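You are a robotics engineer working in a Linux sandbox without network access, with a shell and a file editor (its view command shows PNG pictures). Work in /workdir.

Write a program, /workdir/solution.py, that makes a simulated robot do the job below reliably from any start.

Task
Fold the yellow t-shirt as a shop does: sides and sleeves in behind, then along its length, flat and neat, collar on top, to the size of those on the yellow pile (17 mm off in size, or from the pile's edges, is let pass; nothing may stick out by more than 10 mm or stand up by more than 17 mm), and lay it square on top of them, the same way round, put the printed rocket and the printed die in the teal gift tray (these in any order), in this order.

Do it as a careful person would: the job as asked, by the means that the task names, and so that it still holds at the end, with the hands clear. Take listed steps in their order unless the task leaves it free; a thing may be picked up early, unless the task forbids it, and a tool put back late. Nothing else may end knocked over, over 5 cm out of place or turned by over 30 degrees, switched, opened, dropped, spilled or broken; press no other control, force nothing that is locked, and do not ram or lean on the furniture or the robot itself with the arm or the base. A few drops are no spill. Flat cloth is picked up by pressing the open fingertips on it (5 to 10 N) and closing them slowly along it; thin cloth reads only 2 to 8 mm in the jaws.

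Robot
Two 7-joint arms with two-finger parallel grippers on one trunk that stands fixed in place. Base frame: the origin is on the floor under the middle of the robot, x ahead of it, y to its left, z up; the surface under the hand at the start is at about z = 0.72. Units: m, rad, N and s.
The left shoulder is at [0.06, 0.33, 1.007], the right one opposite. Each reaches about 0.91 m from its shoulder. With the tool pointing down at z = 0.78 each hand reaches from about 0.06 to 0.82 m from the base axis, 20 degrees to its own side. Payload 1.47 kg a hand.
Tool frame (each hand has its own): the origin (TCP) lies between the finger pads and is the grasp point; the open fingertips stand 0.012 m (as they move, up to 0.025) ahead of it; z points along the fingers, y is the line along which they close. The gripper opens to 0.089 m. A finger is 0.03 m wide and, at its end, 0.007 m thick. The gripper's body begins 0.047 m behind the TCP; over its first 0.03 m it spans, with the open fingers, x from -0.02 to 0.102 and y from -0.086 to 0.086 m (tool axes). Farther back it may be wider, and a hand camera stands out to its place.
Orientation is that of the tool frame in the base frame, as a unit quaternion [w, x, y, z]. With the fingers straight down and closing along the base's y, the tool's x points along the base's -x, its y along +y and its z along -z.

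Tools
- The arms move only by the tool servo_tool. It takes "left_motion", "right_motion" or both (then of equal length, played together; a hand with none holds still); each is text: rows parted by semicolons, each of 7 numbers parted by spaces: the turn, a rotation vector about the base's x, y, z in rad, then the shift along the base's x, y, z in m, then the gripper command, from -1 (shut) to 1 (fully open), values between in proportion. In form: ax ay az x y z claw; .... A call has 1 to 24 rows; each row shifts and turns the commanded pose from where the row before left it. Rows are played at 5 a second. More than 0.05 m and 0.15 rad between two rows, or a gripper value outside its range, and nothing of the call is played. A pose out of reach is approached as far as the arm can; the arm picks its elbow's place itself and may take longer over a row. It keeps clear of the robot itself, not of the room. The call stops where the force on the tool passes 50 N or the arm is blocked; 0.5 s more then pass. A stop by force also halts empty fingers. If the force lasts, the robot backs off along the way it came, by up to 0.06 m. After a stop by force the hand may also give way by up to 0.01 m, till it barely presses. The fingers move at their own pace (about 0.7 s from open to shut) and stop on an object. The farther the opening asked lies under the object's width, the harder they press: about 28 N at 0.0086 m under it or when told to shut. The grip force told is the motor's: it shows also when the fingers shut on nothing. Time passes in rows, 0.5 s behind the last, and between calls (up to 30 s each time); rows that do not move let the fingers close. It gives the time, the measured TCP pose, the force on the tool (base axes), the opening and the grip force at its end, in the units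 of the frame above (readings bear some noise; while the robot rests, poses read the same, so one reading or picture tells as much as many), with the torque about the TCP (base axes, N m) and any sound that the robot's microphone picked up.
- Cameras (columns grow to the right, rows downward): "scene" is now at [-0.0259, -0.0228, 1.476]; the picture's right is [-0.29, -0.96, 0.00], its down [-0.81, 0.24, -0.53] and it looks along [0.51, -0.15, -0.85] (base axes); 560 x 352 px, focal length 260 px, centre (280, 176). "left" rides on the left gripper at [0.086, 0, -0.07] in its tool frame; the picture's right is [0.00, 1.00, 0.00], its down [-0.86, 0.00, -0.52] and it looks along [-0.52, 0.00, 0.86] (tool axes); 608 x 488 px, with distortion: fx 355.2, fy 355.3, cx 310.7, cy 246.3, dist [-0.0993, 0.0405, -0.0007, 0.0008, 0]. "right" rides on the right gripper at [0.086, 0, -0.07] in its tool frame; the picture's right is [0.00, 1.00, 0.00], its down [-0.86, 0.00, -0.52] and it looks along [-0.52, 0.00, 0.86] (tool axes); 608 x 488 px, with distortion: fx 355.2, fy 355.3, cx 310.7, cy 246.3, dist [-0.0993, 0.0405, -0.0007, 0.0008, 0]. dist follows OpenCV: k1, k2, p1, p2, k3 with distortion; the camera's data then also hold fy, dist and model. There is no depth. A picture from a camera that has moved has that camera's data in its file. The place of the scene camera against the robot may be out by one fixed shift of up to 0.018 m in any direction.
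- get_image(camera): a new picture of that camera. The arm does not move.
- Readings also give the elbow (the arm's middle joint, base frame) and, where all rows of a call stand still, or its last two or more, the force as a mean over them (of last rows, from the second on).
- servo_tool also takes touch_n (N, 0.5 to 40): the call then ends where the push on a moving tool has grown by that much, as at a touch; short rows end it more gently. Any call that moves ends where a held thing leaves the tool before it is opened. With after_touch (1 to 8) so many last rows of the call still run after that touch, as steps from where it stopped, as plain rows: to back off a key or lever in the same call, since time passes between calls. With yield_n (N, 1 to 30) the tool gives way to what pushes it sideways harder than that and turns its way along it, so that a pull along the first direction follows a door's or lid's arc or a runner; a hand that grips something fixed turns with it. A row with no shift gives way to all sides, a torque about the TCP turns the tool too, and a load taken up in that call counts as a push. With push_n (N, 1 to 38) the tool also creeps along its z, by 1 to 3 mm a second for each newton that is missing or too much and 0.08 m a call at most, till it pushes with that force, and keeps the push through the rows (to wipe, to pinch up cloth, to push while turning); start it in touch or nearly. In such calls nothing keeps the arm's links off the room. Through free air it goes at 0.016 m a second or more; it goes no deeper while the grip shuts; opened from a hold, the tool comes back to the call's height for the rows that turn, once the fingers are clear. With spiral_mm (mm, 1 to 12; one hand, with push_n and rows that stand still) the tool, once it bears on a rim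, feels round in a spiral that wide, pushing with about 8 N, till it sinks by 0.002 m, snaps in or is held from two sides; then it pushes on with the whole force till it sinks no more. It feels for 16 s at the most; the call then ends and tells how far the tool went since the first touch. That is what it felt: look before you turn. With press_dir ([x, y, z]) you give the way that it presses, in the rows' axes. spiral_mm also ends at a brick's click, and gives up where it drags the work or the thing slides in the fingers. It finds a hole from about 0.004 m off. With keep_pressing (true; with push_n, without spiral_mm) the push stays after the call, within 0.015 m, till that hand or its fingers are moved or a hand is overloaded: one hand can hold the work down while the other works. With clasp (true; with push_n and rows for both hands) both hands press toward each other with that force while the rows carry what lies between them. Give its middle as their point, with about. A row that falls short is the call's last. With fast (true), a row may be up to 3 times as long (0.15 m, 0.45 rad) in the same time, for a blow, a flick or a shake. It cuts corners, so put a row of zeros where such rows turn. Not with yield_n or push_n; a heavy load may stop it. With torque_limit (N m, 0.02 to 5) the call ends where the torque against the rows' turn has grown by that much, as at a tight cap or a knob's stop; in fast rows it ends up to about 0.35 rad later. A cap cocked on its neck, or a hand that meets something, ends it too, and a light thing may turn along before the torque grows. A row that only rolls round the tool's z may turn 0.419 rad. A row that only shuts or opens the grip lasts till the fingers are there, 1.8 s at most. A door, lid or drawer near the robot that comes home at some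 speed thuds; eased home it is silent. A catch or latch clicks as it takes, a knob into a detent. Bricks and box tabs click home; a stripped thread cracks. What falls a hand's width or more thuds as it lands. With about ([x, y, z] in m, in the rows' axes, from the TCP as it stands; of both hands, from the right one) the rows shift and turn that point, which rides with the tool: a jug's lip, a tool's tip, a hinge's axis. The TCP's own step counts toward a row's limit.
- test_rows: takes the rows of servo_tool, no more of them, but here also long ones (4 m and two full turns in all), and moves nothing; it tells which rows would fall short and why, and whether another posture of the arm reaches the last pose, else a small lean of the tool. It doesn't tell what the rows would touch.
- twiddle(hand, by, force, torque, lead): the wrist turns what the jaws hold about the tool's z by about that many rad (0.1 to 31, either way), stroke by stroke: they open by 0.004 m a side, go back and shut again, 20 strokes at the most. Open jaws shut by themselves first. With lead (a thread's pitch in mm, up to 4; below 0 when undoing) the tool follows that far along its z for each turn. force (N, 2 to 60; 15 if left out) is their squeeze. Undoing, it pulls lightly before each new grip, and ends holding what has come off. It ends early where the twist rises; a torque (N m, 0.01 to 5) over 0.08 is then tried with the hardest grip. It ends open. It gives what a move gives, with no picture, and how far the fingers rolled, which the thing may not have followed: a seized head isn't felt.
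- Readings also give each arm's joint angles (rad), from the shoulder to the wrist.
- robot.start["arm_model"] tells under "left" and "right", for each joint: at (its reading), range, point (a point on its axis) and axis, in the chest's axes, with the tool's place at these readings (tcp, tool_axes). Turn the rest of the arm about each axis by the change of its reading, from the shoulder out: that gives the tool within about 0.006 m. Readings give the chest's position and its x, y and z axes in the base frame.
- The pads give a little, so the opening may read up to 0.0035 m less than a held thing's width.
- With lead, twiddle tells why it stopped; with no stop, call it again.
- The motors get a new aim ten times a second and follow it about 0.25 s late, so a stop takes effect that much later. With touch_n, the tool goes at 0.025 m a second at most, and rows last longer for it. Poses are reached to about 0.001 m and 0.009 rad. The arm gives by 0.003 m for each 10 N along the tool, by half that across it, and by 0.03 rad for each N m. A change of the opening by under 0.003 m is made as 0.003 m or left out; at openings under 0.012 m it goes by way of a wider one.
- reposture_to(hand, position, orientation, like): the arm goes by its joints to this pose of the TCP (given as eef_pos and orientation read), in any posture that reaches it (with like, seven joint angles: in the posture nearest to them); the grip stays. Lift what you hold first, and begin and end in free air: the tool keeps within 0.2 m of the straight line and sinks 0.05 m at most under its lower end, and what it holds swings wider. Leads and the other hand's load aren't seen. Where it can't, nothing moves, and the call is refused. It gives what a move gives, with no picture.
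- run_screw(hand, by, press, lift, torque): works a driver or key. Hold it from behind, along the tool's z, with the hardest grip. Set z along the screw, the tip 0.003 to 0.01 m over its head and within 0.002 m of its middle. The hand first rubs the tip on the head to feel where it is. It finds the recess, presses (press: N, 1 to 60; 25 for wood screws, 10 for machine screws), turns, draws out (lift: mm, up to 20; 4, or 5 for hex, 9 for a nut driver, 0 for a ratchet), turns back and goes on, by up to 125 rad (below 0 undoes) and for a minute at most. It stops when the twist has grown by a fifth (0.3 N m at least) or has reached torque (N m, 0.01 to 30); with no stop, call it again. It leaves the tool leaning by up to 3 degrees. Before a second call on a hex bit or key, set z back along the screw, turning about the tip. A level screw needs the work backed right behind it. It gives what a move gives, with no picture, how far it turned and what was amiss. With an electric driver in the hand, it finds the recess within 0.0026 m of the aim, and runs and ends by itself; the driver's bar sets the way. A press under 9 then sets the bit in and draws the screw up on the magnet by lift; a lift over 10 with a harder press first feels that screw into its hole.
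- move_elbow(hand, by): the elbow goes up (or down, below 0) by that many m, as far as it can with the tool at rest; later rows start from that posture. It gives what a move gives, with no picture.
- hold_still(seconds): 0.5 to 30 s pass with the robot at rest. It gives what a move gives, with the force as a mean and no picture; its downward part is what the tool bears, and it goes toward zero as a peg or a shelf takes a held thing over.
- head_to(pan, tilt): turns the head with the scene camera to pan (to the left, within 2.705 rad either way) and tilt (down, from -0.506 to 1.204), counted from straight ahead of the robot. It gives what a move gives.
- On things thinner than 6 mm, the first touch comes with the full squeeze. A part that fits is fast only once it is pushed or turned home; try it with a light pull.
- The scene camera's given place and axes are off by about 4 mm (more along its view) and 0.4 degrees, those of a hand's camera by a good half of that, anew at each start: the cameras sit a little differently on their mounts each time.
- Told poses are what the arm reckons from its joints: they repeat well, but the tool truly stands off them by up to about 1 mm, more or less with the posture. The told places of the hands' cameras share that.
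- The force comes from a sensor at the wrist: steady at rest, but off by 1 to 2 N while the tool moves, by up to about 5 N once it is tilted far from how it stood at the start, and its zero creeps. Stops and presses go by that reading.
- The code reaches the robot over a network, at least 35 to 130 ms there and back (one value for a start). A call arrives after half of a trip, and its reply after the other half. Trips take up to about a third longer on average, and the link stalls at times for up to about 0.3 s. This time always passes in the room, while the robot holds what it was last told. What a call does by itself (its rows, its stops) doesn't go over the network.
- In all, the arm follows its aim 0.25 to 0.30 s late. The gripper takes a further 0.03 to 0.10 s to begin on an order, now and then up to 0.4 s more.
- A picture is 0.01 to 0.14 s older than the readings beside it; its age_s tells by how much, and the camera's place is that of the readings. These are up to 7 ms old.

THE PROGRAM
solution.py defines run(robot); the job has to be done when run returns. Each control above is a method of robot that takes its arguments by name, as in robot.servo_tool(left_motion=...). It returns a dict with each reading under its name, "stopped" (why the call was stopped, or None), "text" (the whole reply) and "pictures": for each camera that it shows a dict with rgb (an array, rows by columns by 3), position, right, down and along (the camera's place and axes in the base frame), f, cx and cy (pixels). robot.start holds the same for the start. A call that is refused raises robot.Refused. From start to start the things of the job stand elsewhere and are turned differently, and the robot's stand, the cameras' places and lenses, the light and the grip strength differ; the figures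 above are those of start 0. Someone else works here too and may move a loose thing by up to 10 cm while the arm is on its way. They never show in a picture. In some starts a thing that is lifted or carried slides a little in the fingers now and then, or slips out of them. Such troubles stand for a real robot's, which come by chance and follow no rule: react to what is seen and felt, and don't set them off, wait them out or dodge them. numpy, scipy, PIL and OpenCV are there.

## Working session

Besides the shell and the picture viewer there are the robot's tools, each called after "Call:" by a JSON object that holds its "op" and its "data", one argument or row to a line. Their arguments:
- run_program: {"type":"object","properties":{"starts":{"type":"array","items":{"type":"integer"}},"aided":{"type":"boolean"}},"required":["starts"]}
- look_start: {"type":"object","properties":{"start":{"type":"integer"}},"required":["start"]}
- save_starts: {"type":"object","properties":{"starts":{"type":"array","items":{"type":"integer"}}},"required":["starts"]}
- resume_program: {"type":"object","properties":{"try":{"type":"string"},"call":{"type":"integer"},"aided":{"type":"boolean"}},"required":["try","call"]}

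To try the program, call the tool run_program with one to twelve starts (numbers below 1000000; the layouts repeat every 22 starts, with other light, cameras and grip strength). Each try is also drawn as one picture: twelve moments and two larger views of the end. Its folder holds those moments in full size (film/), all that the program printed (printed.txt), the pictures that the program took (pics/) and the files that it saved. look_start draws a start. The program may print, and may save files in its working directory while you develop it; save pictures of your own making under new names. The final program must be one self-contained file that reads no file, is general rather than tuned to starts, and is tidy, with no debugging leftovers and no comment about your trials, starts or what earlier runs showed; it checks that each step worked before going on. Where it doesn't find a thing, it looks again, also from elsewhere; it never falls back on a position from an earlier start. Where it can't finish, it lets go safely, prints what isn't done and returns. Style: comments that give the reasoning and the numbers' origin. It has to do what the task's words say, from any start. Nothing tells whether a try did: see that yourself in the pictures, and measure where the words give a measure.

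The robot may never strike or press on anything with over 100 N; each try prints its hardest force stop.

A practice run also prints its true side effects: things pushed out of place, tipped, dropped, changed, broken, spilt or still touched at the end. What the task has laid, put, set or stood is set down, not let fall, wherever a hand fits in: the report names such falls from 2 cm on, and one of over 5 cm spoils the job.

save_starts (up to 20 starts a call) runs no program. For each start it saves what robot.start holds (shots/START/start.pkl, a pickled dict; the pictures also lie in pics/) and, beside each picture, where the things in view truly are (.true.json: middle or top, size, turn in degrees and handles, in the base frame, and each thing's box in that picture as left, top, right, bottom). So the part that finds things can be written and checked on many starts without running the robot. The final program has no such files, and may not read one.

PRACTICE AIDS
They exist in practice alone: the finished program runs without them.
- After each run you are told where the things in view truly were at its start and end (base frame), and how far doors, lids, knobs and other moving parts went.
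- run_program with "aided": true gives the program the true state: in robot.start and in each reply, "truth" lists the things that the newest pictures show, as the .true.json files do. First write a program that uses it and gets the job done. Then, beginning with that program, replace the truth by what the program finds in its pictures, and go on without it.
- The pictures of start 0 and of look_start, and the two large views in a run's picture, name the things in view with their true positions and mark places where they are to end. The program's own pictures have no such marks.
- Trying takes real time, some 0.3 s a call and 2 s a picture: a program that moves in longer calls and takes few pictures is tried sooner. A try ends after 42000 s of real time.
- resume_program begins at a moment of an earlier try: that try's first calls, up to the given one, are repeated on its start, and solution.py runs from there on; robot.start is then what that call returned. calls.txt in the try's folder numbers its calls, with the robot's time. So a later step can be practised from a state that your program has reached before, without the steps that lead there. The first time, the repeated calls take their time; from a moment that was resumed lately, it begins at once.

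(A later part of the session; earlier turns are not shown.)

```bash
cd /workdir; for s in 88 105 75 114 89 121 73 107 124 131; do echo "== $s"; grep -E "LOG (see_pile|plan_pushes|plan_swing)|TROUBLE" runs/018_start$s/log.txt | cut -c1-190; done
```

```text
== 88
LOG see_pile Pile([ 0.496 -0.614] 3.3 0.219 0.180 [ 0.479 -0.612])
LOG plan_swing [[[[ 0.516 -0.044], 0.927], [[ 0.542 -0.057], 0.758], [[ 0.566 -0.075], 0.588], [[ 0.586 -0.097], 0.419], [[ 0.705 -0.044], 0.419]], Pile([ 0.41 -0.36] 18.0 0.000 0.000 None)]
LOG see_pile Pile([ 0.496 -0.613] 2.0 0.218 0.181 [ 0.48  -0.612])
LOG plan_pushes [0.055, [Push(side 2 0.037 0.03), Push(side 1 0.260 0.24)]]
LOG see_pile Pile([ 0.456 -0.622] 6.8 0.219 0.180 [ 0.439 -0.621])
LOG plan_pushes [0.033, [Push(side 1 0.260 0.18)]]
LOG see_pile Pile([ 0.396 -0.373] 20.9 0.218 0.180 [ 0.38  -0.376])
LOG plan_pushes [0.062, [Push(side 3 0.220 -0.02), Push(side 1 0.227 -0.02)]]
LOG see_pile Pile([ 0.47  -0.571] 18.6 0.218 0.180 [ 0.454 -0.574])
LOG plan_pushes [0.031, [Push(side 1 0.219 -0.01)]]
LOG see_pile Pile([ 0.395 -0.366] 21.9 0.219 0.179 [ 0.378 -0.369])
LOG plan_pushes [0.052, [Push(side 3 0.120 -0.03), Push(side 1 0.120 -0.03)]]
LOG see_pile Pile([ 0.439 -0.479] 20.1 0.219 0.179 [ 0.423 -0.481])
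LOG plan_pushes [0.026, [Push(side 1 0.120 -0.03)]]
LOG see_pile Pile([ 0.393 -0.366] 21.3 0.218 0.180 [ 0.377 -0.37 ])
LOG plan_pushes [0.062, [Push(side 3 0.220 -0.03), Push(side 1 0.220 -0.03)]]
TROUBLE OutOfReach ('an arm cannot get where it is needed',) onto_pile.slide_pile
TROUBLE Trouble ('no yellow cloth is seen where it should lie',) onto_pile.see_pile.yellow_outline
== 105
LOG see_pile Pile([ 0.566 -0.683] 175.3 0.218 0.179 [ 0.583 -0.681])
LOG plan_swing [[[[ 0.479 -0.141], 0.810], [[ 0.508 -0.161], 0.610], [[ 0.532 -0.187], 0.409], [[ 0.55  -0.217], 0.209], [[ 0.717 -0.182], 0.209]], Pile([ 0.41 -0.45] 177.0 0.000 0.000 None)
LOG see_pile Pile([ 0.565 -0.683] 175.1 0.218 0.180 [ 0.583 -0.681])
LOG plan_pushes [0.060, [Push(side 3 0.220 0.02), Push(side 0 0.173 0.01)]]
LOG see_pile Pile([ 0.589 -0.467] 172.2 0.218 0.179 [ 0.606 -0.465])
LOG plan_pushes [0.029, [Push(side 0 0.180 0.08)]]
LOG see_pile Pile([ 0.419 -0.447] 175.0 0.217 0.179 [ 0.436 -0.445])
LOG see_pile Pile([ 0.428 -0.445] 175.5 0.220 0.200 [ 0.433 -0.449])
LOG plan_pushes [0.059, [Push(side 1 0.220 -0.00), Push(side 2 0.157 -0.00)]]
LOG see_pile Pile([ 0.412 -0.642] 176.4 0.219 0.198 [ 0.417 -0.646])
LOG plan_pushes [0.049, [Push(side 1 0.020 -0.00), Push(side 2 0.156 -0.02)]]
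LOG see_pile Pile([ 0.412 -0.656] 177.4 0.219 0.199 [ 0.417 -0.66 ])
LOG plan_pushes [0.049, [Push(side 1 0.016 -0.00), Push(side 2 0.155 -0.03)]]
LOG see_pile Pile([ 0.412 -0.673] 178.7 0.219 0.200 [ 0.417 -0.677])
LOG plan_pushes [0.028, [Push(side 2 0.154 -0.06)]]
LOG see_pile Pile([ 0.573 -0.685] 174.6 0.220 0.199 [ 0.578 -0.689])
LOG plan_pushes [0.053, [Push(side 3 0.100 0.01), Push(side 1 0.098 0.01)]]
LOG see_pile Pile([ 0.585 -0.595] 172.1 0.219 0.200 [ 0.59  -0.599])
LOG plan_pushes [0.048, [Push(side 3 0.040 0.01), Push(side 1 0.129 0.04)]]
LOG see_pile Pile([ 0.595 -0.556] 170.5 0.219 0.199 [ 0.599 -0.56 ])
LOG plan_pushes [0.069, [Push(side 1 0.140 0.07)]]
LOG see_pile Pile([ 0.577 -0.692] 177.2 0.220 0.199 [ 0.583 -0.696])
LOG plan_pushes [0.073, [Push(side 3 0.120 -0.02), Push(side 1 0.111 -0.02)]]
LOG see_pile Pile([ 0.587 -0.574] 174.8 0.220 0.199 [ 0.592 -0.578])
TROUBLE Trouble ('the pile is not back in its place',) onto_pile
== 75
LOG see_pile Pile([ 0.669 -0.679] -166.7 0.218 0.182 [ 0.685 -0.674])
LOG plan_swing [[[[ 0.527 -0.113], 0.676], [[ 0.561 -0.137], 0.451], [[ 0.588 -0.168], 0.225], [[ 0.608 -0.204], 0.000], [[ 0.778 -0.204], 0.000]], Pile([ 0.41  -0.375] -155.0 0.000 0.000 No
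LOG see_pile Pile([ 0.669 -0.68 ] -168.0 0.219 0.181 [ 0.685 -0.674])
LOG plan_pushes [0.379, [Push(side 3 0.220 0.09), Push(side 0 0.151 0.07), Push(side 3 0.155 0.07)]]
LOG see_pile Pile([ 0.622 -0.465] -166.3 0.220 0.184 [ 0.638 -0.459])
LOG plan_pushes [0.074, [Push(side 0 0.163 0.10), Push(side 3 0.147 0.09)]]
LOG see_pile Pile([ 0.476 -0.507] -163.3 0.218 0.182 [ 0.491 -0.5  ])
LOG plan_pushes [0.048, [Push(side 3 0.140 0.12), Push(side 0 0.016 0.01)]]
LOG see_pile Pile([ 0.435 -0.377] -161.4 0.218 0.180 [ 0.45  -0.368])
LOG plan_pushes [0.042, [Push(side 0 0.022 0.07), Push(side 3 0.011 0.04)]]
LOG see_pile Pile([ 0.409 -0.381] -159.5 0.218 0.181 [ 0.424 -0.373])
LOG see_pile Pile([ 0.42  -0.377] -160.7 0.230 0.195 [ 0.436 -0.373])
LOG plan_pushes [0.085, [Push(side 1 0.300 -0.06), Push(side 2 0.151 -0.03), Push(side 1 0.056 -0.01)]]
LOG see_pile Pile([ 0.506 -0.648] -164.7 0.230 0.196 [ 0.522 -0.645])
LOG plan_pushes [0.051, [Push(side 2 0.151 -0.02), Push(side 1 0.071 -0.01)]]
LOG see_pile Pile([ 0.662 -0.616] -168.7 0.230 0.196 [ 0.679 -0.614])
LOG plan_pushes [0.237, [Push(side 3 0.140 0.01), Push(side 1 0.203 0.02)]]
LOG see_pile Pile([ 0.643 -0.483] -172.8 0.229 0.193 [ 0.66  -0.484])
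LOG plan_pushes [0.030, [Push(side 1 0.198 0.10)]]
LOG see_pile Pile([ 0.676 -0.674] -166.6 0.228 0.194 [ 0.692 -0.674])
LOG plan_pushes [0.401, [Push(side 3 0.140 -0.00), Push(side 1 0.143 -0.00)]]
== 114
LOG see_pile Pile([ 0.605 -0.705] 166.8 0.220 0.181 [ 0.622 -0.705])
LOG plan_swing [[[[ 0.514 -0.091], 0.670], [[ 0.547 -0.115], 0.446], [[ 0.574 -0.145], 0.223], [[ 0.593 -0.181], 0.000], [[ 0.623 -0.181], 0.000]], Pile([ 0.41 -0.42] -176.0 0.000 0.000 None
LOG see_pile Pile([ 0.603 -0.704] 166.7 0.220 0.181 [ 0.621 -0.705])
LOG plan_pushes [0.141, [Push(side 3 0.280 0.16), Push(side 0 0.235 0.14)]]
LOG see_pile Pile([ 0.652 -0.434] 171.5 0.219 0.180 [ 0.669 -0.432])
LOG plan_pushes [0.092, [Push(side 0 0.242 0.21)]]
LOG see_pile Pile([ 0.42 -0.42] -178.6 0.219 0.181 [ 0.436 -0.417])
LOG see_pile Pile([ 0.42  -0.425] 179.3 0.230 0.200 [ 0.43  -0.423])
LOG plan_pushes [0.062, [Push(side 1 0.240 -0.12), Push(side 2 0.205 -0.10)]]
LOG see_pile Pile([ 0.398 -0.654] 170.4 0.231 0.199 [ 0.409 -0.653])
LOG plan_pushes [0.031, [Push(side 2 0.212 -0.06)]]
LOG see_pile Pile([ 0.6   -0.702] 161.4 0.231 0.199 [ 0.61  -0.702])
LOG plan_pushes [0.021, [Push(side 2 0.005 0.07)]]
LOG see_pile Pile([ 0.608 -0.707] 161.1 0.231 0.199 [ 0.618 -0.708])
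LOG plan_pushes [0.075, [Push(side 3 0.080 0.05), Push(side 1 0.079 0.05)]]
LOG see_pile Pile([ 0.633 -0.653] 157.5 0.231 0.200 [ 0.644 -0.654])
LOG plan_pushes [0.417, [Push(side 3 0.120 0.06), Push(side 0 0.024 0.01), Push(side 1 0.178 0.09)]]
LOG see_pile Pile([ 0.682 -0.55 ] 155.3 0.231 0.200 [ 0.692 -0.552])
LOG plan_pushes [0.449, [Push(side 1 0.040 0.04), Push(side 0 0.024 0.02), Push(side 1 0.133 0.14)]]
LOG see_pile Pile([ 0.663 -0.585] 156.1 0.230 0.198 [ 0.673 -0.587])
LOG plan_pushes [0.415, [Push(side 0 0.019 0.02), Push(side 1 0.133 0.16)]]
LOG see_pile Pile([ 0.654 -0.582] 156.8 0.229 0.199 [ 0.666 -0.583])
LOG plan_pushes [0.026, [Push(side 1 0.120 0.15)]]
LOG see_pile Pile([ 0.612 -0.697] 164.1 0.230 0.200 [ 0.623 -0.697])
== 89
LOG see_pile Pile([ 0.513 -0.594] -3.2 0.218 0.182 [ 0.497 -0.591])
LOG plan_swing [[[[ 0.556 -0.089], 0.624], [[ 0.577 -0.118], 0.416], [[ 0.592 -0.151], 0.208], [[ 0.599 -0.186], -0.000], [[ 0.769 -0.186], 0.000]], Pile([ 0.41  -0.375] 25.0 0.000 0.000 Non
LOG see_pile Pile([ 0.513 -0.594] -3.1 0.219 0.181 [ 0.497 -0.592])
LOG plan_pushes [0.054, [Push(side 2 0.050 0.09), Push(side 1 0.225 0.40)]]
LOG see_pile Pile([ 0.46 -0.6 ] 5.2 0.220 0.181 [ 0.443 -0.598])
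LOG plan_pushes [0.031, [Push(side 1 0.220 0.32)]]
LOG see_pile Pile([ 0.401 -0.394] 26.3 0.218 0.181 [ 0.385 -0.399])
LOG plan_pushes [0.067, [Push(side 3 0.060 -0.01), Push(side 0 0.015 -0.00), Push(side 1 0.073 -0.01)]]
LOG see_pile Pile([ 0.423 -0.442] 25.5 0.219 0.180 [ 0.407 -0.446])
LOG plan_pushes [0.044, [Push(side 0 0.017 -0.00), Push(side 1 0.066 -0.01)]]
LOG see_pile Pile([ 0.43  -0.435] 26.1 0.218 0.181 [ 0.415 -0.44 ])
LOG plan_pushes [0.044, [Push(side 0 0.008 -0.00), Push(side 1 0.063 -0.02)]]
LOG see_pile Pile([ 0.439 -0.43 ] 28.5 0.219 0.180 [ 0.422 -0.435])
LOG plan_pushes [0.023, [Push(side 1 0.060 -0.06)]]
LOG see_pile Pile([ 0.406 -0.378] 29.3 0.219 0.180 [ 0.39  -0.383])
LOG see_pile Pile([ 0.398 -0.381] 28.7 0.222 0.190 [ 0.381 -0.387])
LOG plan_pushes [0.078, [Push(side 3 0.220 -0.44), Push(side 0 0.055 -0.11)]]
LOG see_pile Pile([ 0.455 -0.578] 3.1 0.222 0.189 [ 0.437 -0.576])
LOG plan_pushes [0.044, [Push(side 3 0.015 -0.02), Push(side 0 0.058 -0.09)]]
LOG see_pile Pile([ 0.455 -0.592] 1.9 0.222 0.189 [ 0.437 -0.591])
LOG plan_pushes [0.023, [Push(side 0 0.058 -0.09)]]
LOG see_pile Pile([ 0.496 -0.59 ] -1.3 0.223 0.188 [ 0.478 -0.587])
LOG plan_pushes [0.041, [Push(side 3 0.003 -0.01), Push(side 0 0.017 -0.03)]]
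LOG see_pile Pile([ 0.496 -0.592] -1.5 0.222 0.188 [ 0.478 -0.59 ])
LOG plan_pushes [0.021, [Push(side 0 0.018 -0.03)]]
LOG see_pile Pile([ 0.509 -0.589] -1.1 0.222 0.189 [ 0.491 -0.588])
LOG plan_pushes [0.040, [Push(side 3 0.004 -0.02), Push(side 0 0.004 -0.02)]]
LOG see_pile Pile([ 0.508 -0.594] -2.1 0.222 0.189 [ 0.491 -0.591])
LOG plan_pushes [0.020, [Push(side 0 0.005 -0.02)]]
LOG see_pile Pile([ 0.515 -0.591] -1.4 0.222 0.189 [ 0.498 -0.59 ])
== 121
LOG see_pile Pile([ 0.627 -0.604] -27.1 0.220 0.180 [ 0.614 -0.593])
LOG plan_swing [[[[ 0.526 -0.076], 0.780], [[ 0.549 -0.099], 0.590], [[ 0.567 -0.126], 0.400], [[ 0.58  -0.156], 0.209], [[ 0.746 -0.121], 0.209]], Pile([ 0.41  -0.375] 18.0 0.000 0.000 None
LOG see_pile Pile([ 0.627 -0.605] -26.8 0.220 0.179 [ 0.613 -0.594])
LOG plan_pushes [0.167, [Push(side 2 0.201 0.41), Push(side 1 0.179 0.37)]]
LOG see_pile Pile([ 0.431 -0.56 ] 0.3 0.219 0.180 [ 0.414 -0.557])
LOG plan_pushes [0.029, [Push(side 1 0.180 0.29)]]
LOG see_pile Pile([ 0.399 -0.388] 20.6 0.219 0.180 [ 0.382 -0.391])
LOG plan_pushes [0.054, [Push(side 3 0.140 -0.02), Push(side 1 0.149 -0.02)]]
LOG see_pile Pile([ 0.444 -0.513] 19.3 0.219 0.180 [ 0.427 -0.515])
LOG plan_pushes [0.027, [Push(side 1 0.141 -0.02)]]
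LOG see_pile Pile([ 0.393 -0.38 ] 21.7 0.218 0.180 [ 0.377 -0.384])
LOG plan_pushes [0.058, [Push(side 3 0.180 -0.03), Push(side 1 0.179 -0.03)]]
LOG see_pile Pile([ 0.455 -0.547] 18.6 0.218 0.180 [ 0.439 -0.551])
LOG plan_pushes [0.029, [Push(side 1 0.178 -0.01)]]
LOG see_pile Pile([ 0.396 -0.382] 22.6 0.219 0.179 [ 0.379 -0.385])
LOG plan_pushes [0.052, [Push(side 3 0.120 -0.04), Push(side 1 0.121 -0.04)]]
LOG see_pile Pile([ 0.442 -0.496] 20.6 0.219 0.179 [ 0.425 -0.498])
LOG plan_pushes [0.026, [Push(side 1 0.120 -0.04)]]
LOG see_pile Pile([ 0.395 -0.382] 22.2 0.219 0.180 [ 0.379 -0.385])
LOG see_pile Pile([ 0.387 -0.379] 17.9 0.223 0.182 [ 0.367 -0.383])
LOG plan_pushes [0.060, [Push(side 3 0.171 -0.34), Push(side 0 0.223 -0.44)]]
LOG see_pile Pile([ 0.405 -0.533] -6.2 0.223 0.183 [ 0.385 -0.529])
LOG plan_pushes [0.062, [Push(side 0 0.233 -0.36)]]
LOG see_pile Pile([ 0.608 -0.599] -28.4 0.223 0.183 [ 0.592 -0.587])
LOG plan_pushes [0.041, [Push(side 1 0.004 0.00), Push(side 0 0.019 0.02)]]
LOG see_pile Pile([ 0.611 -0.595] -29.7 0.222 0.183 [ 0.596 -0.583])
LOG plan_pushes [0.021, [Push(side 0 0.018 0.04)]]
LOG see_pile Pile([ 0.621 -0.604] -29.3 0.222 0.183 [ 0.606 -0.592])
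LOG plan_pushes [0.040, [Push(side 1 0.003 0.01), Push(side 0 0.005 0.02)]]
LOG see_pile Pile([ 0.624 -0.602] -30.0 0.222 0.183 [ 0.609 -0.59 ])
LOG plan_pushes [0.020, [Push(side 0 0.003 0.05)]]
LOG see_pile Pile([ 0.628 -0.606] -29.4 0.222 0.183 [ 0.613 -0.594])
== 73
LOG see_pile Pile([ 0.65  -0.648] -20.0 0.219 0.181 [ 0.635 -0.64 ])
LOG plan_swing [[[[ 0.541 -0.114], 0.748], [[ 0.563 -0.136], 0.568], [[ 0.579 -0.162], 0.389], [[ 0.591 -0.19 ], 0.209], [[ 0.758 -0.155], 0.209]], Pile([ 0.441 -0.435] 25.0 0.000 0.000 None
LOG see_pile Pile([ 0.649 -0.648] -20.1 0.219 0.181 [ 0.635 -0.64 ])
LOG plan_pushes [0.202, [Push(side 1 0.240 0.37), Push(side 2 0.242 0.37), Push(side 1 0.029 0.04)]]
LOG see_pile Pile([ 0.684 -0.415] 5.2 0.219 0.180 [ 0.667 -0.412])
LOG plan_pushes [0.170, [Push(side 2 0.234 0.30), Push(side 1 0.038 0.05)]]
LOG see_pile Pile([ 0.46  -0.475] 24.3 0.219 0.180 [ 0.444 -0.479])
LOG plan_pushes [0.022, [Push(side 1 0.045 0.01)]]
LOG see_pile Pile([ 0.438 -0.437] 29.0 0.219 0.180 [ 0.421 -0.442])
LOG see_pile Pile([ 0.433 -0.435] 29.4 0.220 0.186 [ 0.409 -0.436])
LOG plan_pushes [0.058, [Push(side 3 0.196 -0.47), Push(side 0 0.165 -0.39)]]
LOG see_pile Pile([ 0.485 -0.609] 2.6 0.220 0.186 [ 0.462 -0.599])
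LOG plan_pushes [0.028, [Push(side 0 0.167 -0.37)]]
LOG see_pile Pile([ 0.643 -0.634] -17.4 0.220 0.186 [ 0.625 -0.617])
LOG plan_pushes [0.041, [Push(side 3 0.011 -0.02), Push(side 0 0.011 -0.02)]]
LOG see_pile Pile([ 0.641 -0.643] -18.8 0.220 0.185 [ 0.623 -0.626])
LOG plan_pushes [0.021, [Push(side 0 0.010 -0.02)]]
LOG see_pile Pile([ 0.653 -0.644] -17.3 0.221 0.186 [ 0.635 -0.626])
LOG plan_pushes [0.020, [Push(side 3 0.005 -0.04)]]
LOG see_pile Pile([ 0.651 -0.648] -20.0 0.221 0.185 [ 0.634 -0.63 ])
== 107
LOG see_pile Pile([ 0.642 -0.672] 7.1 0.218 0.179 [ 0.624 -0.671])
LOG plan_swing [[[[ 0.588 -0.009], 0.635], [[ 0.613 -0.036], 0.423], [[ 0.633 -0.067], 0.212], [[ 0.646 -0.102], 0.000], [[ 0.676 -0.102], 0.000]], Pile([ 0.451 -0.36 ] 25.0 0.000 0.000 None
LOG see_pile Pile([ 0.641 -0.673] 7.2 0.217 0.178 [ 0.624 -0.672])
LOG plan_pushes [0.263, [Push(side 1 0.200 0.14), Push(side 2 0.097 0.07), Push(side 1 0.156 0.11)]]
LOG see_pile Pile([ 0.592 -0.478] 18.5 0.220 0.184 [ 0.575 -0.484])
LOG plan_pushes [0.052, [Push(side 2 0.084 0.04), Push(side 1 0.159 0.07)]]
LOG see_pile Pile([ 0.511 -0.51 ] 22.1 0.219 0.183 [ 0.495 -0.516])
LOG plan_pushes [0.028, [Push(side 1 0.160 0.05)]]
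LOG see_pile Pile([ 0.444 -0.369] 28.6 0.219 0.181 [ 0.428 -0.377])
LOG see_pile Pile([ 0.442 -0.366] 26.2 0.217 0.183 [ 0.418 -0.373])
LOG plan_pushes [0.082, [Push(side 3 0.300 -0.23), Push(side 0 0.095 -0.07), Push(side 3 0.042 -0.03)]]
LOG see_pile Pile([ 0.535 -0.637] 10.1 0.217 0.183 [ 0.511 -0.637])
LOG plan_pushes [0.047, [Push(side 3 0.040 -0.01), Push(side 0 0.100 -0.04)]]
LOG see_pile Pile([ 0.538 -0.679] 6.2 0.217 0.183 [ 0.514 -0.678])
LOG plan_pushes [0.025, [Push(side 0 0.103 0.01)]]
LOG see_pile Pile([ 0.636 -0.669] 6.4 0.217 0.183 [ 0.611 -0.668])
LOG plan_pushes [0.040, [Push(side 0 0.005 0.01), Push(side 3 0.004 0.00)]]
LOG see_pile Pile([ 0.644 -0.669] 5.9 0.218 0.183 [ 0.62  -0.668])
== 124
LOG see_pile Pile([ 0.573 -0.582] -5.4 0.217 0.179 [ 0.557 -0.578])
LOG plan_swing [[[[ 0.626 -0.007], 0.601], [[ 0.65  -0.033], 0.401], [[ 0.668 -0.063], 0.200], [[ 0.68  -0.096], 0.000], [[ 0.71  -0.096], 0.000]], Pile([ 0.41 -0.36] 18.0 0.000 0.000 None)]
LOG see_pile Pile([ 0.573 -0.584] -4.5 0.217 0.178 [ 0.557 -0.579])
LOG plan_pushes [0.061, [Push(side 1 0.260 0.25), Push(side 2 0.156 0.15)]]
LOG see_pile Pile([ 0.556 -0.326] 13.1 0.216 0.178 [ 0.539 -0.327])
LOG plan_pushes [0.027, [Push(side 2 0.149 0.08)]]
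LOG see_pile Pile([ 0.412 -0.369] 18.5 0.215 0.178 [ 0.396 -0.372])
LOG see_pile Pile([ 0.404 -0.37 ] 20.9 0.222 0.182 [ 0.388 -0.379])
LOG plan_pushes [0.057, [Push(side 3 0.216 -0.29), Push(side 0 0.122 -0.17)]]
LOG see_pile Pile([ 0.45 -0.57] 5.2 0.222 0.182 [ 0.431 -0.574])
LOG plan_pushes [0.026, [Push(side 0 0.122 -0.17)]]
LOG see_pile Pile([ 0.558 -0.569] -3.9 0.223 0.182 [ 0.538 -0.57 ])
LOG plan_pushes [0.041, [Push(side 3 0.012 -0.01), Push(side 0 0.016 -0.01)]]
LOG see_pile Pile([ 0.557 -0.582] -3.7 0.221 0.183 [ 0.538 -0.583])
LOG plan_pushes [0.021, [Push(side 0 0.016 -0.03)]]
LOG see_pile Pile([ 0.57  -0.579] -2.8 0.222 0.183 [ 0.551 -0.581])
LOG plan_pushes [0.020, [Push(side 0 0.003 -0.02)]]
LOG see_pile Pile([ 0.574 -0.578] -3.2 0.222 0.182 [ 0.555 -0.579])
== 131
LOG see_pile Pile([ 0.487 -0.607] 7.1 0.219 0.180 [ 0.469 -0.606])
LOG plan_swing [[[[ 0.521 -0.05 ], 0.917], [[ 0.544 -0.067], 0.751], [[ 0.563 -0.087], 0.585], [[ 0.58 -0.11], 0.419], [[ 0.698 -0.057], 0.419]], Pile([ 0.41 -0.36] 25.0 0.000 0.000 None)]
LOG see_pile Pile([ 0.487 -0.607] 7.4 0.219 0.179 [ 0.469 -0.606])
LOG plan_pushes [0.033, [Push(side 1 0.258 0.30)]]
LOG see_pile Pile([ 0.409 -0.365] 28.6 0.218 0.179 [ 0.393 -0.37 ])
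LOG see_pile Pile([ 0.402 -0.366] 27.5 0.218 0.186 [ 0.384 -0.373])
LOG plan_pushes [0.033, [Push(side 3 0.254 -0.34)]]
LOG see_pile Pile([ 0.473 -0.596] 6.6 0.218 0.187 [ 0.454 -0.595])
LOG plan_pushes [0.041, [Push(side 0 0.012 0.00), Push(side 3 0.013 0.00)]]
LOG see_pile Pile([ 0.474 -0.596] 6.3 0.218 0.187 [ 0.454 -0.596])
LOG plan_pushes [0.041, [Push(side 0 0.011 0.01), Push(side 3 0.012 0.01)]]
LOG see_pile Pile([ 0.481 -0.593] 8.2 0.217 0.187 [ 0.462 -0.594])
LOG plan_pushes [0.041, [Push(side 3 0.015 -0.02), Push(side 0 0.003 -0.00)]]
LOG see_pile Pile([ 0.481 -0.608] 6.5 0.217 0.187 [ 0.462 -0.608])
LOG plan_pushes [0.020, [Push(side 0 0.005 0.01)]]
LOG see_pile Pile([ 0.487 -0.607] 7.7 0.217 0.187 [ 0.467 -0.607])
TROUBLE Missed ('the rocket does not stand where it was seen',) fill_tray.put_in_tray
```

```bash
cd /workdir; cat tmp/fin.py; cat tmp/endm.py | head -40; python3 tmp/endm.py 018; python3 tmp/fin.py tmp/a.png 018 73,107,89,121,124,131,75,105,114 2>&1 | tail -3
```

```text
"""fin.py out run starts [cols]: last picture of the pile, top view in the top pile shirt's frame (truth) or the seen box (no truth)"""
exec(open('/workdir/tmp/lies.py').read().split("if __name__")[0])
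out,run,starts=sys.argv[1:4]; cols=int(sys.argv[4]) if len(sys.argv)>4 else 4; px=460; half=.15; tiles=[]
for s in starts.split(','):
    fs=[f for f in sorted(glob.glob(f'/workdir/runs/{run}_start{s}/p*.json')) if 'see_pile' in f]
    if not fs: continue
    for f in fs[::-1]:
        shot,m=load(f); T=shot['truth'] or []; p=[t for t in T if t['name'].startswith('folded')]
        if p or not T: break
    if p:
        p=max(p,key=lambda t:t['centre'][2]); c=np.array(p['centre'][:2])*m[:2]; way=unit(np.radians(p['yaw']+90))*m[:2]
    else:
        o=yellow_outline(shot,shot['position'][:2],.058); mk=print_of(shot,o,.058); c=box_of(o,unit(0))[0]; c,way=box_of(o,c-mk if mk is not None else unit(0))[:2]
    u=np.linspace(half,-half,px); g=c+u[:,None,None]*way+u[None,:,None]*left_of(way)
    im=cv2.remap(shot['rgb'][:,:,::-1].copy(),to_pixels(shot,g,.058),None,cv2.INTER_CUBIC); im=np.clip(im*(170/np.percentile(im,85)),0,255).astype(np.uint8)
    P=lambda a,b:(int((half-b)/2/half*px),int((half-a)/2/half*px))
    cv2.rectangle(im,P(.1145,.0945),P(-.1145,-.0945),(255,0,0),1)
    t=[t for t in T if t['name']=='yellow t-shirt']
    if t:
        for q,col in [(q,(0,0,255)) for q in t[0]['corners']]+[(q,(0,160,0)) for q in t[0]['own_corners'][:2]]+[(t[0]['neck'],(255,0,255))]:
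            e=np.array(q[:2])*m[:2]-c; cv2.circle(im,P(e@way,e@left_of(way)),3,col,-1)
    cv2.putText(im,f"{s} top {t[0]['top_z'] if t else ''}",(3,15),0,.55,(0,0,255),1); tiles.append(im)
while len(tiles)%cols: tiles.append(np.zeros((px,px,3),np.uint8))
cv2.imwrite(out,np.vstack([np.hstack(tiles[i:i+cols]) for i in range(0,len(tiles),cols)]))
"""endm.py run: truth of the shirt on the pile, in the top pile shirt's frame, at each picture from laying on"""
import sys,glob,json,numpy as np
run=sys.argv[1]
for d in sorted(glob.glob(f'/workdir/runs/{run}_start*'),key=lambda d:(int(d.split('start')[-1])%22 in (2,3,4,6,9,10,16,17,20))):
    s=int(d.split('start')[-1]); fs=sorted(glob.glob(d+'/p*.json'))
    k=[i for i,f in enumerate(fs) if 'press_flat' in f]
    if not k: continue
    tops=[];last=None
    for f in fs[k[0]:]:
        j=json.load(open(f)); T=j['truth']
        if not T or 'fill_tray' in f: continue
        t=[t for t in T if t['name']=='yellow t-shirt']; p=[t for t in T if t['name'].startswith('folded')]
        if not t: continue
        t=t[0]; tops.append('%2.0f'%(1e3*(t['top_z']-.762)))
        if p:
            p=max(p,key=lambda t:t['centre'][2]); a=np.radians(p['yaw']+90); way=np.array([np.cos(a),np.sin(a)]); R=np.stack([way,[-way[1]*j['mirror'],way[0]*j['mirror']]],1)
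            C=(np.array(t['corners'])[:,:2]-p['centre'][:2])@R*1e3; n=(np.array(t['neck'][:2])-p['centre'][:2])@R*1e3
            a_=np.sort(C[:,0]); b_=np.sort(C[:,1])
            e=C[np.argsort(C[:,0])[:2]]; 
            last='along %4.0f..%3.0f (%3.0f) across %4.0f..%3.0f (%3.0f) turn %4.1f neck %3.0f %3.0f'%(a_[:2].mean(),a_[2:].mean(),a_[2:].mean()-a_[:2].mean(),b_[:2].mean(),b_[2:].mean(),b_[2:].mean()-b_[:2].mean(),np.degrees(np.arctan((e[0,0]-e[1,0])/(e[0,1]-e[1,1]))),*n)
    print('%3d'%s,'FN'[s%22 in (2,3,4,6,9,10,16,17,20)],last,'top',' '.join(tops))
131 F along -101.. 86 (187) across  -89.. 91 (180) turn  6.4 neck  89   2 top 37 37 37 38 39 39 39 39 39 39 39 39
 73 F along -104.. 93 (197) across  -86.. 92 (178) turn -1.2 neck  91  21 top 35 34 34 34 34 34 34 33 33 33 33 33
107 F along -101..102 (203) across  -82.. 93 (175) turn  6.2 neck  90   7 top 41 41 41 38 38 38 38 37 37 37 37
124 F along -114.. 79 (192) across  -85.. 90 (176) turn -3.2 neck  87   6 top 42 40 40 39 36 36 36 36 35 35 35 35
 79 F along  -97.. 76 (173) across  -89.. 75 (164) turn -22.8 neck  38 -70 top 65 60 55 57 57 57 57
 71 F along -110.. 86 (196) across  -99.. 69 (169) turn -19.1 neck  11 -79 top 55 55 56 55 52 52 52
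 89 F along -114.. 83 (197) across  -90.. 93 (183) turn  0.4 neck  87   5 top 33 32 32 32 32 32 32 32 32 32 32 32 32 32
121 F along -111.. 84 (195) across  -83.. 89 (173) turn  1.5 neck  88   2 top 37 36 32 31 31 31 31 31 31 31 31 31 31
 75 N along -114.. 73 (188) across  -98.. 87 (185) turn -7.0 neck  86   0 top 44 43 41 41 39 39 39 39 39 40 40
105 N along -114.. 90 (205) across  -93.. 87 (180) turn -1.9 neck  83   7 top 40 37 36 35 34 34 34 33 33 33 33 33 33 33 32
114 N along -108.. 91 (198) across  -89.. 98 (187) turn  1.8 neck 100   8 top 34 34 33 32 32 32 32 31 31 31 33 35 34 34 34
```

View /workdir/tmp/a.png

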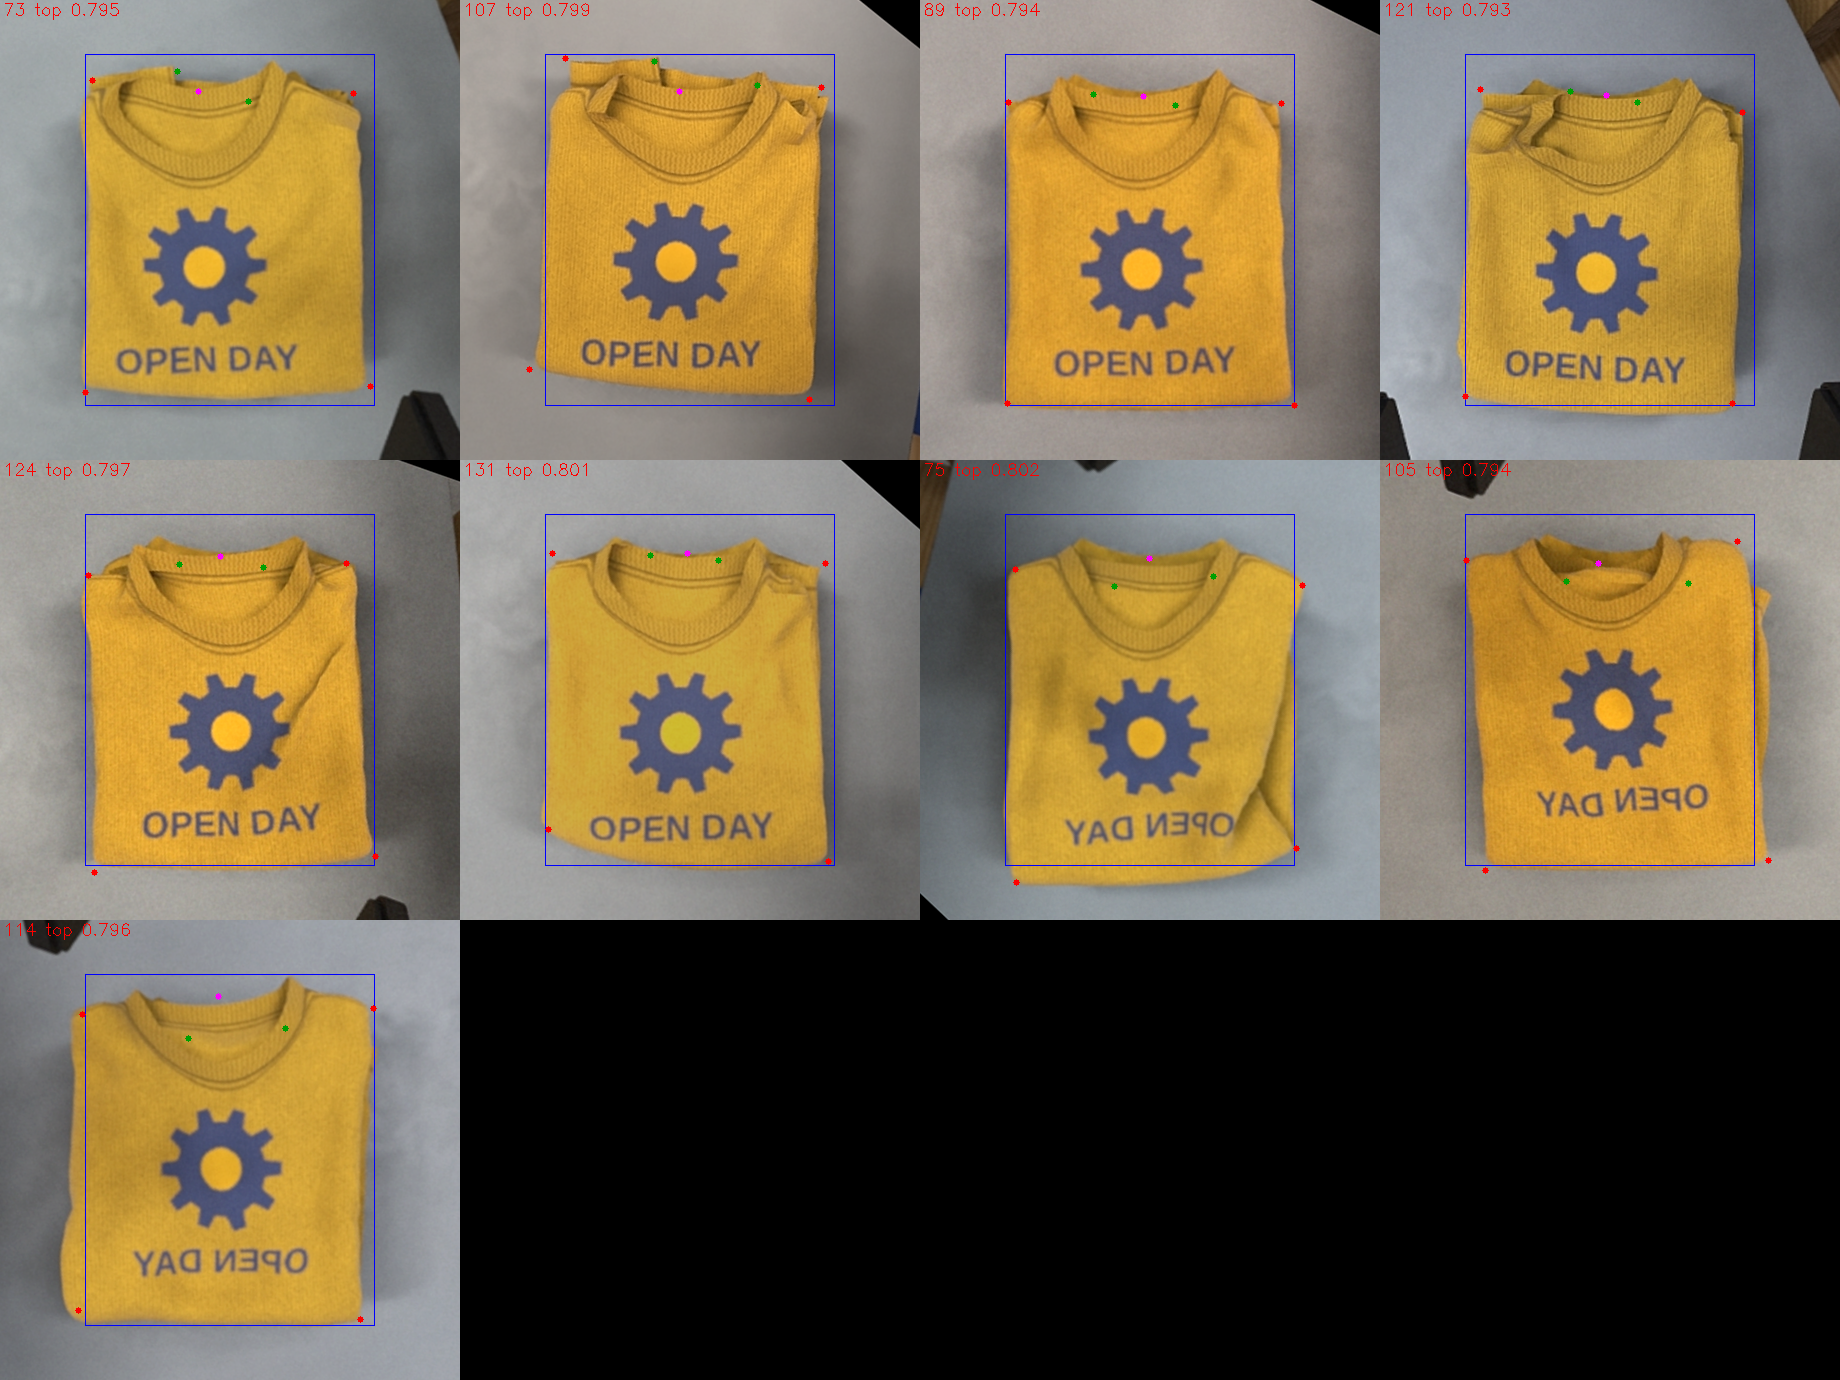

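```bash
cd /workdir; cat tmp/pin.py; python3 tmp/pin.py 018 lay_on_pile; cat tmp/left.py; cat tmp/lies.py | head -20
```

```text
import sys,glob,re,numpy as np
np.set_printoptions(precision=2,suppress=True,sign=' ')
run,key=sys.argv[1:3]; fam=sys.argv[3] if len(sys.argv)>3 else 'FN'
def P(l): return [np.array([float(v) for v in re.split(r'[ ,]+',g.strip())]) for g in re.findall(r'\[([^\]]*)\]',l)]
for d in sorted(glob.glob(f'/workdir/runs/{run}_start*')):
    s=int(d.split('start')[-1]); L=open(d+'/log.txt').read().split('\n')
    if 'FN'[s%22 in (2,3,4,6,9,10,16,17,20)] not in fam: continue
    for k,l in enumerate(L):
        if key in l and 'pinch n=7' in l:
            h=L[k+1].split()[0]; j=k-1
            while not L[j].strip().startswith(h+' ['): j-=1
            a,Fa,Ta=P(L[j]); b,Fb,Tb=P(L[k+1]); oa=float(re.search(r'o=([\d.]+)',L[j]).group(1)); 
            kk=next(j for j in range(k+2,k+8) if L[j].strip().startswith(h+' [')); ob=float(re.search(r'o=([\d.]+)',L[kk]).group(1))
            t=(b[:2]-a[:2]); t/=np.linalg.norm(t); lf=np.array([-t[1],t[0]])
            print('%3d %s xy %.2f %.2f gap %2.0f z %4.1f>%4.1f tilt %.2f>%.2f side %5.2f Fz %4.1f>%4.1f Fa %4.1f>%4.1f Tl %5.2f>%5.2f Ta %5.2f>%5.2f  => %.1f'%(s,h,*a[:2],1e3*oa,1e3*a[2],1e3*b[2],a[4:6]@t,b[4:6]@t,a[4:6]@lf,Fa[2],Fb[2],Fa[:2]@t,Fb[:2]@t,0,0,0,0,1e3*ob) if 0 else
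                  '%3d %s xy %.2f %5.2f gap %2.0f z %4.1f>%4.1f tilt %.2f>%.2f side %5.2f Fz %4.1f>%4.1f Fa %4.1f>%4.1f T/F mm %4.0f  => %.1f'%(s,h,*a[:2],1e3*oa,1e3*a[2],1e3*b[2],a[4:6]@t,b[4:6]@t,a[4:6]@lf,Fa[2],Fb[2],Fa[:2]@t,Fb[:2]@t,1e3*(-(Ta[:2]*(1 if s%22 not in (2,3,4,6,9,10,16,17,20) else np.array([-1,1])))@lf)/max(Fa[2],1),1e3*ob))
105 i xy 0.52 -0.15 gap 49 z  3.0> 7.0 tilt 0.10>0.11 side  0.00 Fz  4.6> 7.0 Fa -0.6>-1.9 T/F mm   31  => 4.9
105 o xy 0.56 -0.30 gap 48 z  4.0> 8.0 tilt 0.11>0.11 side  0.00 Fz  4.4> 6.6 Fa  0.4>-0.6 T/F mm    9  => 3.6
105 o xy 0.56 -0.30 gap 60 z  1.0> 8.0 tilt 0.10>0.10 side  0.00 Fz  5.0> 6.7 Fa  0.5>-1.2 T/F mm   27  => 6.8
107 i xy 0.50 -0.02 gap 44 z  5.0> 8.0 tilt 0.11>0.10 side  0.01 Fz  5.6> 5.8 Fa -0.2>-1.5 T/F mm   16  => 4.0
107 i xy 0.50 -0.02 gap 57 z  2.0> 8.0 tilt 0.11>0.10 side  0.01 Fz  5.5> 7.3 Fa -0.1>-1.8 T/F mm   25  => 5.5
107 o xy 0.49 -0.18 gap 46 z  4.0> 8.0 tilt 0.11>0.11 side -0.01 Fz  4.3> 5.9 Fa -1.2>-2.0 T/F mm   56  => 6.4
114 i xy 0.44 -0.10 gap 49 z  3.0> 8.0 tilt 0.10>0.10 side  0.01 Fz  4.6> 6.8 Fa -0.5>-1.8 T/F mm   29  => 3.7
114 i xy 0.45 -0.10 gap 62 z  0.0> 8.0 tilt 0.10>0.10 side  0.01 Fz  5.5> 7.1 Fa -0.2>-1.6 T/F mm   27  => 5.2
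114 o xy 0.45 -0.26 gap 49 z  3.0> 7.0 tilt 0.11>0.10 side  0.00 Fz  5.0> 7.2 Fa -0.5>-1.8 T/F mm   29  => 4.1
114 o xy 0.45 -0.26 gap 62 z  0.0> 8.0 tilt 0.10>0.11 side  0.00 Fz  7.1> 7.5 Fa -2.3>-2.1 T/F mm   -6  => 5.2
121 i xy 0.56 -0.07 gap 63 z  0.0> 9.0 tilt 0.11>0.11 side  0.01 Fz  7.8> 8.0 Fa -1.8>-2.3 T/F mm   13  => 6.5
121 o xy 0.58 -0.22 gap 64 z  1.0> 8.0 tilt 0.11>0.10 side  0.01 Fz  6.6> 7.0 Fa  0.1>-1.6 T/F mm    8  => 6.8
124 i xy 0.53  0.00 gap 53 z  3.0> 8.0 tilt 0.11>0.10 side  0.00 Fz  5.5> 6.3 Fa  0.0>-1.6 T/F mm   30  => 3.2
124 i xy 0.53  0.00 gap 66 z -0.0> 8.0 tilt 0.10>0.10 side -0.00 Fz  7.3> 6.7 Fa -1.9>-1.9 T/F mm   -8  => 6.0
124 o xy 0.51 -0.14 gap 70 z -0.0> 9.0 tilt 0.11>0.10 side -0.01 Fz  4.7> 6.8 Fa -0.2>-1.3 T/F mm   23  => 6.5
131 i xy 0.50 -0.05 gap 54 z  3.0> 8.0 tilt 0.10>0.10 side -0.00 Fz  4.4> 6.5 Fa -0.5>-1.9 T/F mm   28  => 6.9
131 o xy 0.55 -0.18 gap 58 z  2.0> 9.0 tilt 0.10>0.10 side  0.00 Fz  5.1> 6.5 Fa  0.5>-1.8 T/F mm   20  => 0.0
131 o xy 0.55 -0.18 gap 68 z -1.0> 8.0 tilt 0.11>0.10 side  0.00 Fz  5.3> 6.6 Fa  0.0>-1.5 T/F mm   14  => 6.9
 71 i xy 0.51 -0.02 gap 44 z  4.0> 7.0 tilt 0.11>0.10 side  0.01 Fz  5.2> 6.0 Fa -0.8>-1.8 T/F mm   25  => 5.0
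 71 o xy 0.48 -0.17 gap 52 z  4.0>10.0 tilt 0.11>0.10 side  0.00 Fz  5.6> 6.9 Fa -0.1>-1.9 T/F mm   30  => 3.3
 71 o xy 0.48 -0.17 gap 64 z  1.0> 8.0 tilt 0.11>0.10 side -0.00 Fz  4.5> 7.4 Fa -0.1>-2.0 T/F mm   35  => 7.3
 73 i xy 0.57 -0.11 gap 66 z  0.0>10.0 tilt 0.11>0.11 side  0.00 Fz  4.8> 8.6 Fa -1.1>-2.4 T/F mm   31  => 7.3
 73 o xy 0.60 -0.25 gap 54 z  3.0>10.0 tilt 0.11>0.10 side -0.01 Fz  5.5> 7.6 Fa -0.2>-2.2 T/F mm   34  => 6.5
 75 i xy 0.61 -0.12 gap 41 z  5.0> 9.0 tilt 0.11>0.11 side  0.00 Fz  5.2> 6.1 Fa -0.3>-1.1 T/F mm   23  => 4.3
 75 i xy 0.61 -0.12 gap 52 z  3.0> 8.0 tilt 0.10>0.10 side  0.01 Fz  5.4> 6.1 Fa  0.4>-1.8 T/F mm   17  => 5.3
 75 o xy 0.59 -0.27 gap 53 z  5.0>10.0 tilt 0.11>0.11 side  0.00 Fz  5.9> 5.9 Fa -0.5>-1.9 T/F mm   39  => 5.3
 79 i xy 0.56 -0.05 gap 47 z  4.0> 7.0 tilt 0.10>0.10 side  0.01 Fz  4.5> 6.3 Fa -1.4>-2.3 T/F mm   48  => 5.1
 79 o xy 0.54 -0.20 gap 50 z  2.0> 5.0 tilt 0.10>0.11 side -0.00 Fz  7.0> 6.0 Fa -2.1>-1.7 T/F mm  -11  => 4.8
 89 i xy 0.60 -0.10 gap 58 z  1.0> 8.0 tilt 0.11>0.11 side -0.00 Fz  5.4> 6.8 Fa -1.0>-2.0 T/F mm   12  => 7.2
 89 o xy 0.58 -0.24 gap 61 z  1.0> 8.0 tilt 0.10>0.10 side -0.00 Fz  4.7> 6.7 Fa -0.1>-2.1 T/F mm   33  => 7.2
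exec(open('/workdir/tmp/lies.py').read().split("if __name__")[0])
import re
tiles=[]
for run,s in [('018',s) for s in (79,71,73,107,89,121,124,131,75,105,114)]+[('017',s) for s in (1,27,8,37,56,2,20)]:
    d=f'/workdir/runs/{run}_start{s}'; fs=sorted(glob.glob(d+'/p*.json'))
    two=[f for f in fs if f.endswith('take_open_end.json')][-2:] if run=='017' else [f for f in fs if f.endswith('lay_on_pile.json')][:2]
    f0=[f for f in fs[:fs.index(two[0])] if 'see_folded' in f or 'see_package' in f][-1]
    sh,m=load(f0); t=[t for t in sh['truth'] if t['name']=='yellow t-shirt'][0]; c=np.array(t['centre'][:2])*m[:2]
    o=yellow_outline(sh,c,.009); mid,ahead,L,W=box_of(o,unit(0.2)); left=left_of(ahead); tip=mid-ahead*L/2
    for f in two:
        sh,m=load(f); px=200; a=np.linspace(.1,-.1,px); b=np.linspace(.1,-.1,px)
        g=tip+a[:,None,None]*ahead+b[None,:,None]*left
        im=cv2.remap(sh['rgb'][:,:,::-1].copy(),to_pixels(sh,g,.002),None,cv2.INTER_LINEAR)
        for k in (0,.02,.04): cv2.line(im,(0,int(100-k*1000)),(px,int(100-k*1000)),(255,0,0),1)
        cv2.putText(im,f'{run} {s}',(3,195),0,.5,(0,0,255),1); tiles.append(im)
cols=8
while len(tiles)%cols: tiles.append(np.zeros((200,200,3),np.uint8))
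cv2.imwrite('/workdir/tmp/o.png',np.vstack([np.hstack(tiles[i:i+cols]) for i in range(0,len(tiles),cols)]))
import sys,glob,json,cv2,numpy as np
exec(open('/workdir/tmp/final.py').read())
def load(f):
    j=json.load(open(f)); m=vec(1,j['mirror'],1)
    shot={a:(np.array(v)*m if a in('position','right','down','along') else v) for a,v in j.items()}; shot['rgb']=cv2.imread(f[:-5]+'.png')[:,:,::-1].copy(); return shot,m
def share(shot, colour, outline, height, around):
    steps = np.linspace(-0.1, 0.1, 21)
    points = around + np.stack(np.meshgrid(steps, steps), -1).reshape(-1, 2)
    rows, columns = shot['rgb'].shape[:2]
    wrong = []
    for point, (column, row) in zip(points, to_pixels(shot, points, height).astype(int)):
        depth = depth_inside(outline, point)
        if abs(depth) > 0.012 and 0 < column < columns and 0 < row < 0.55 * rows:
            wrong.append(colours(shot)['grey' if depth > 0 else colour][row, column] > 0)
    return sum(wrong),len(wrong)
if __name__=='__main__':
  for d in sorted(glob.glob('/workdir/runs/017_start*')):
    fs=sorted(glob.glob(d+'/p*.json'))
    lay=[f for f in fs if f.endswith('lay_on_pile.json')][0]
    pf=[f for f in fs[:fs.index(lay)] if 'see_pile' in f][-1]
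```

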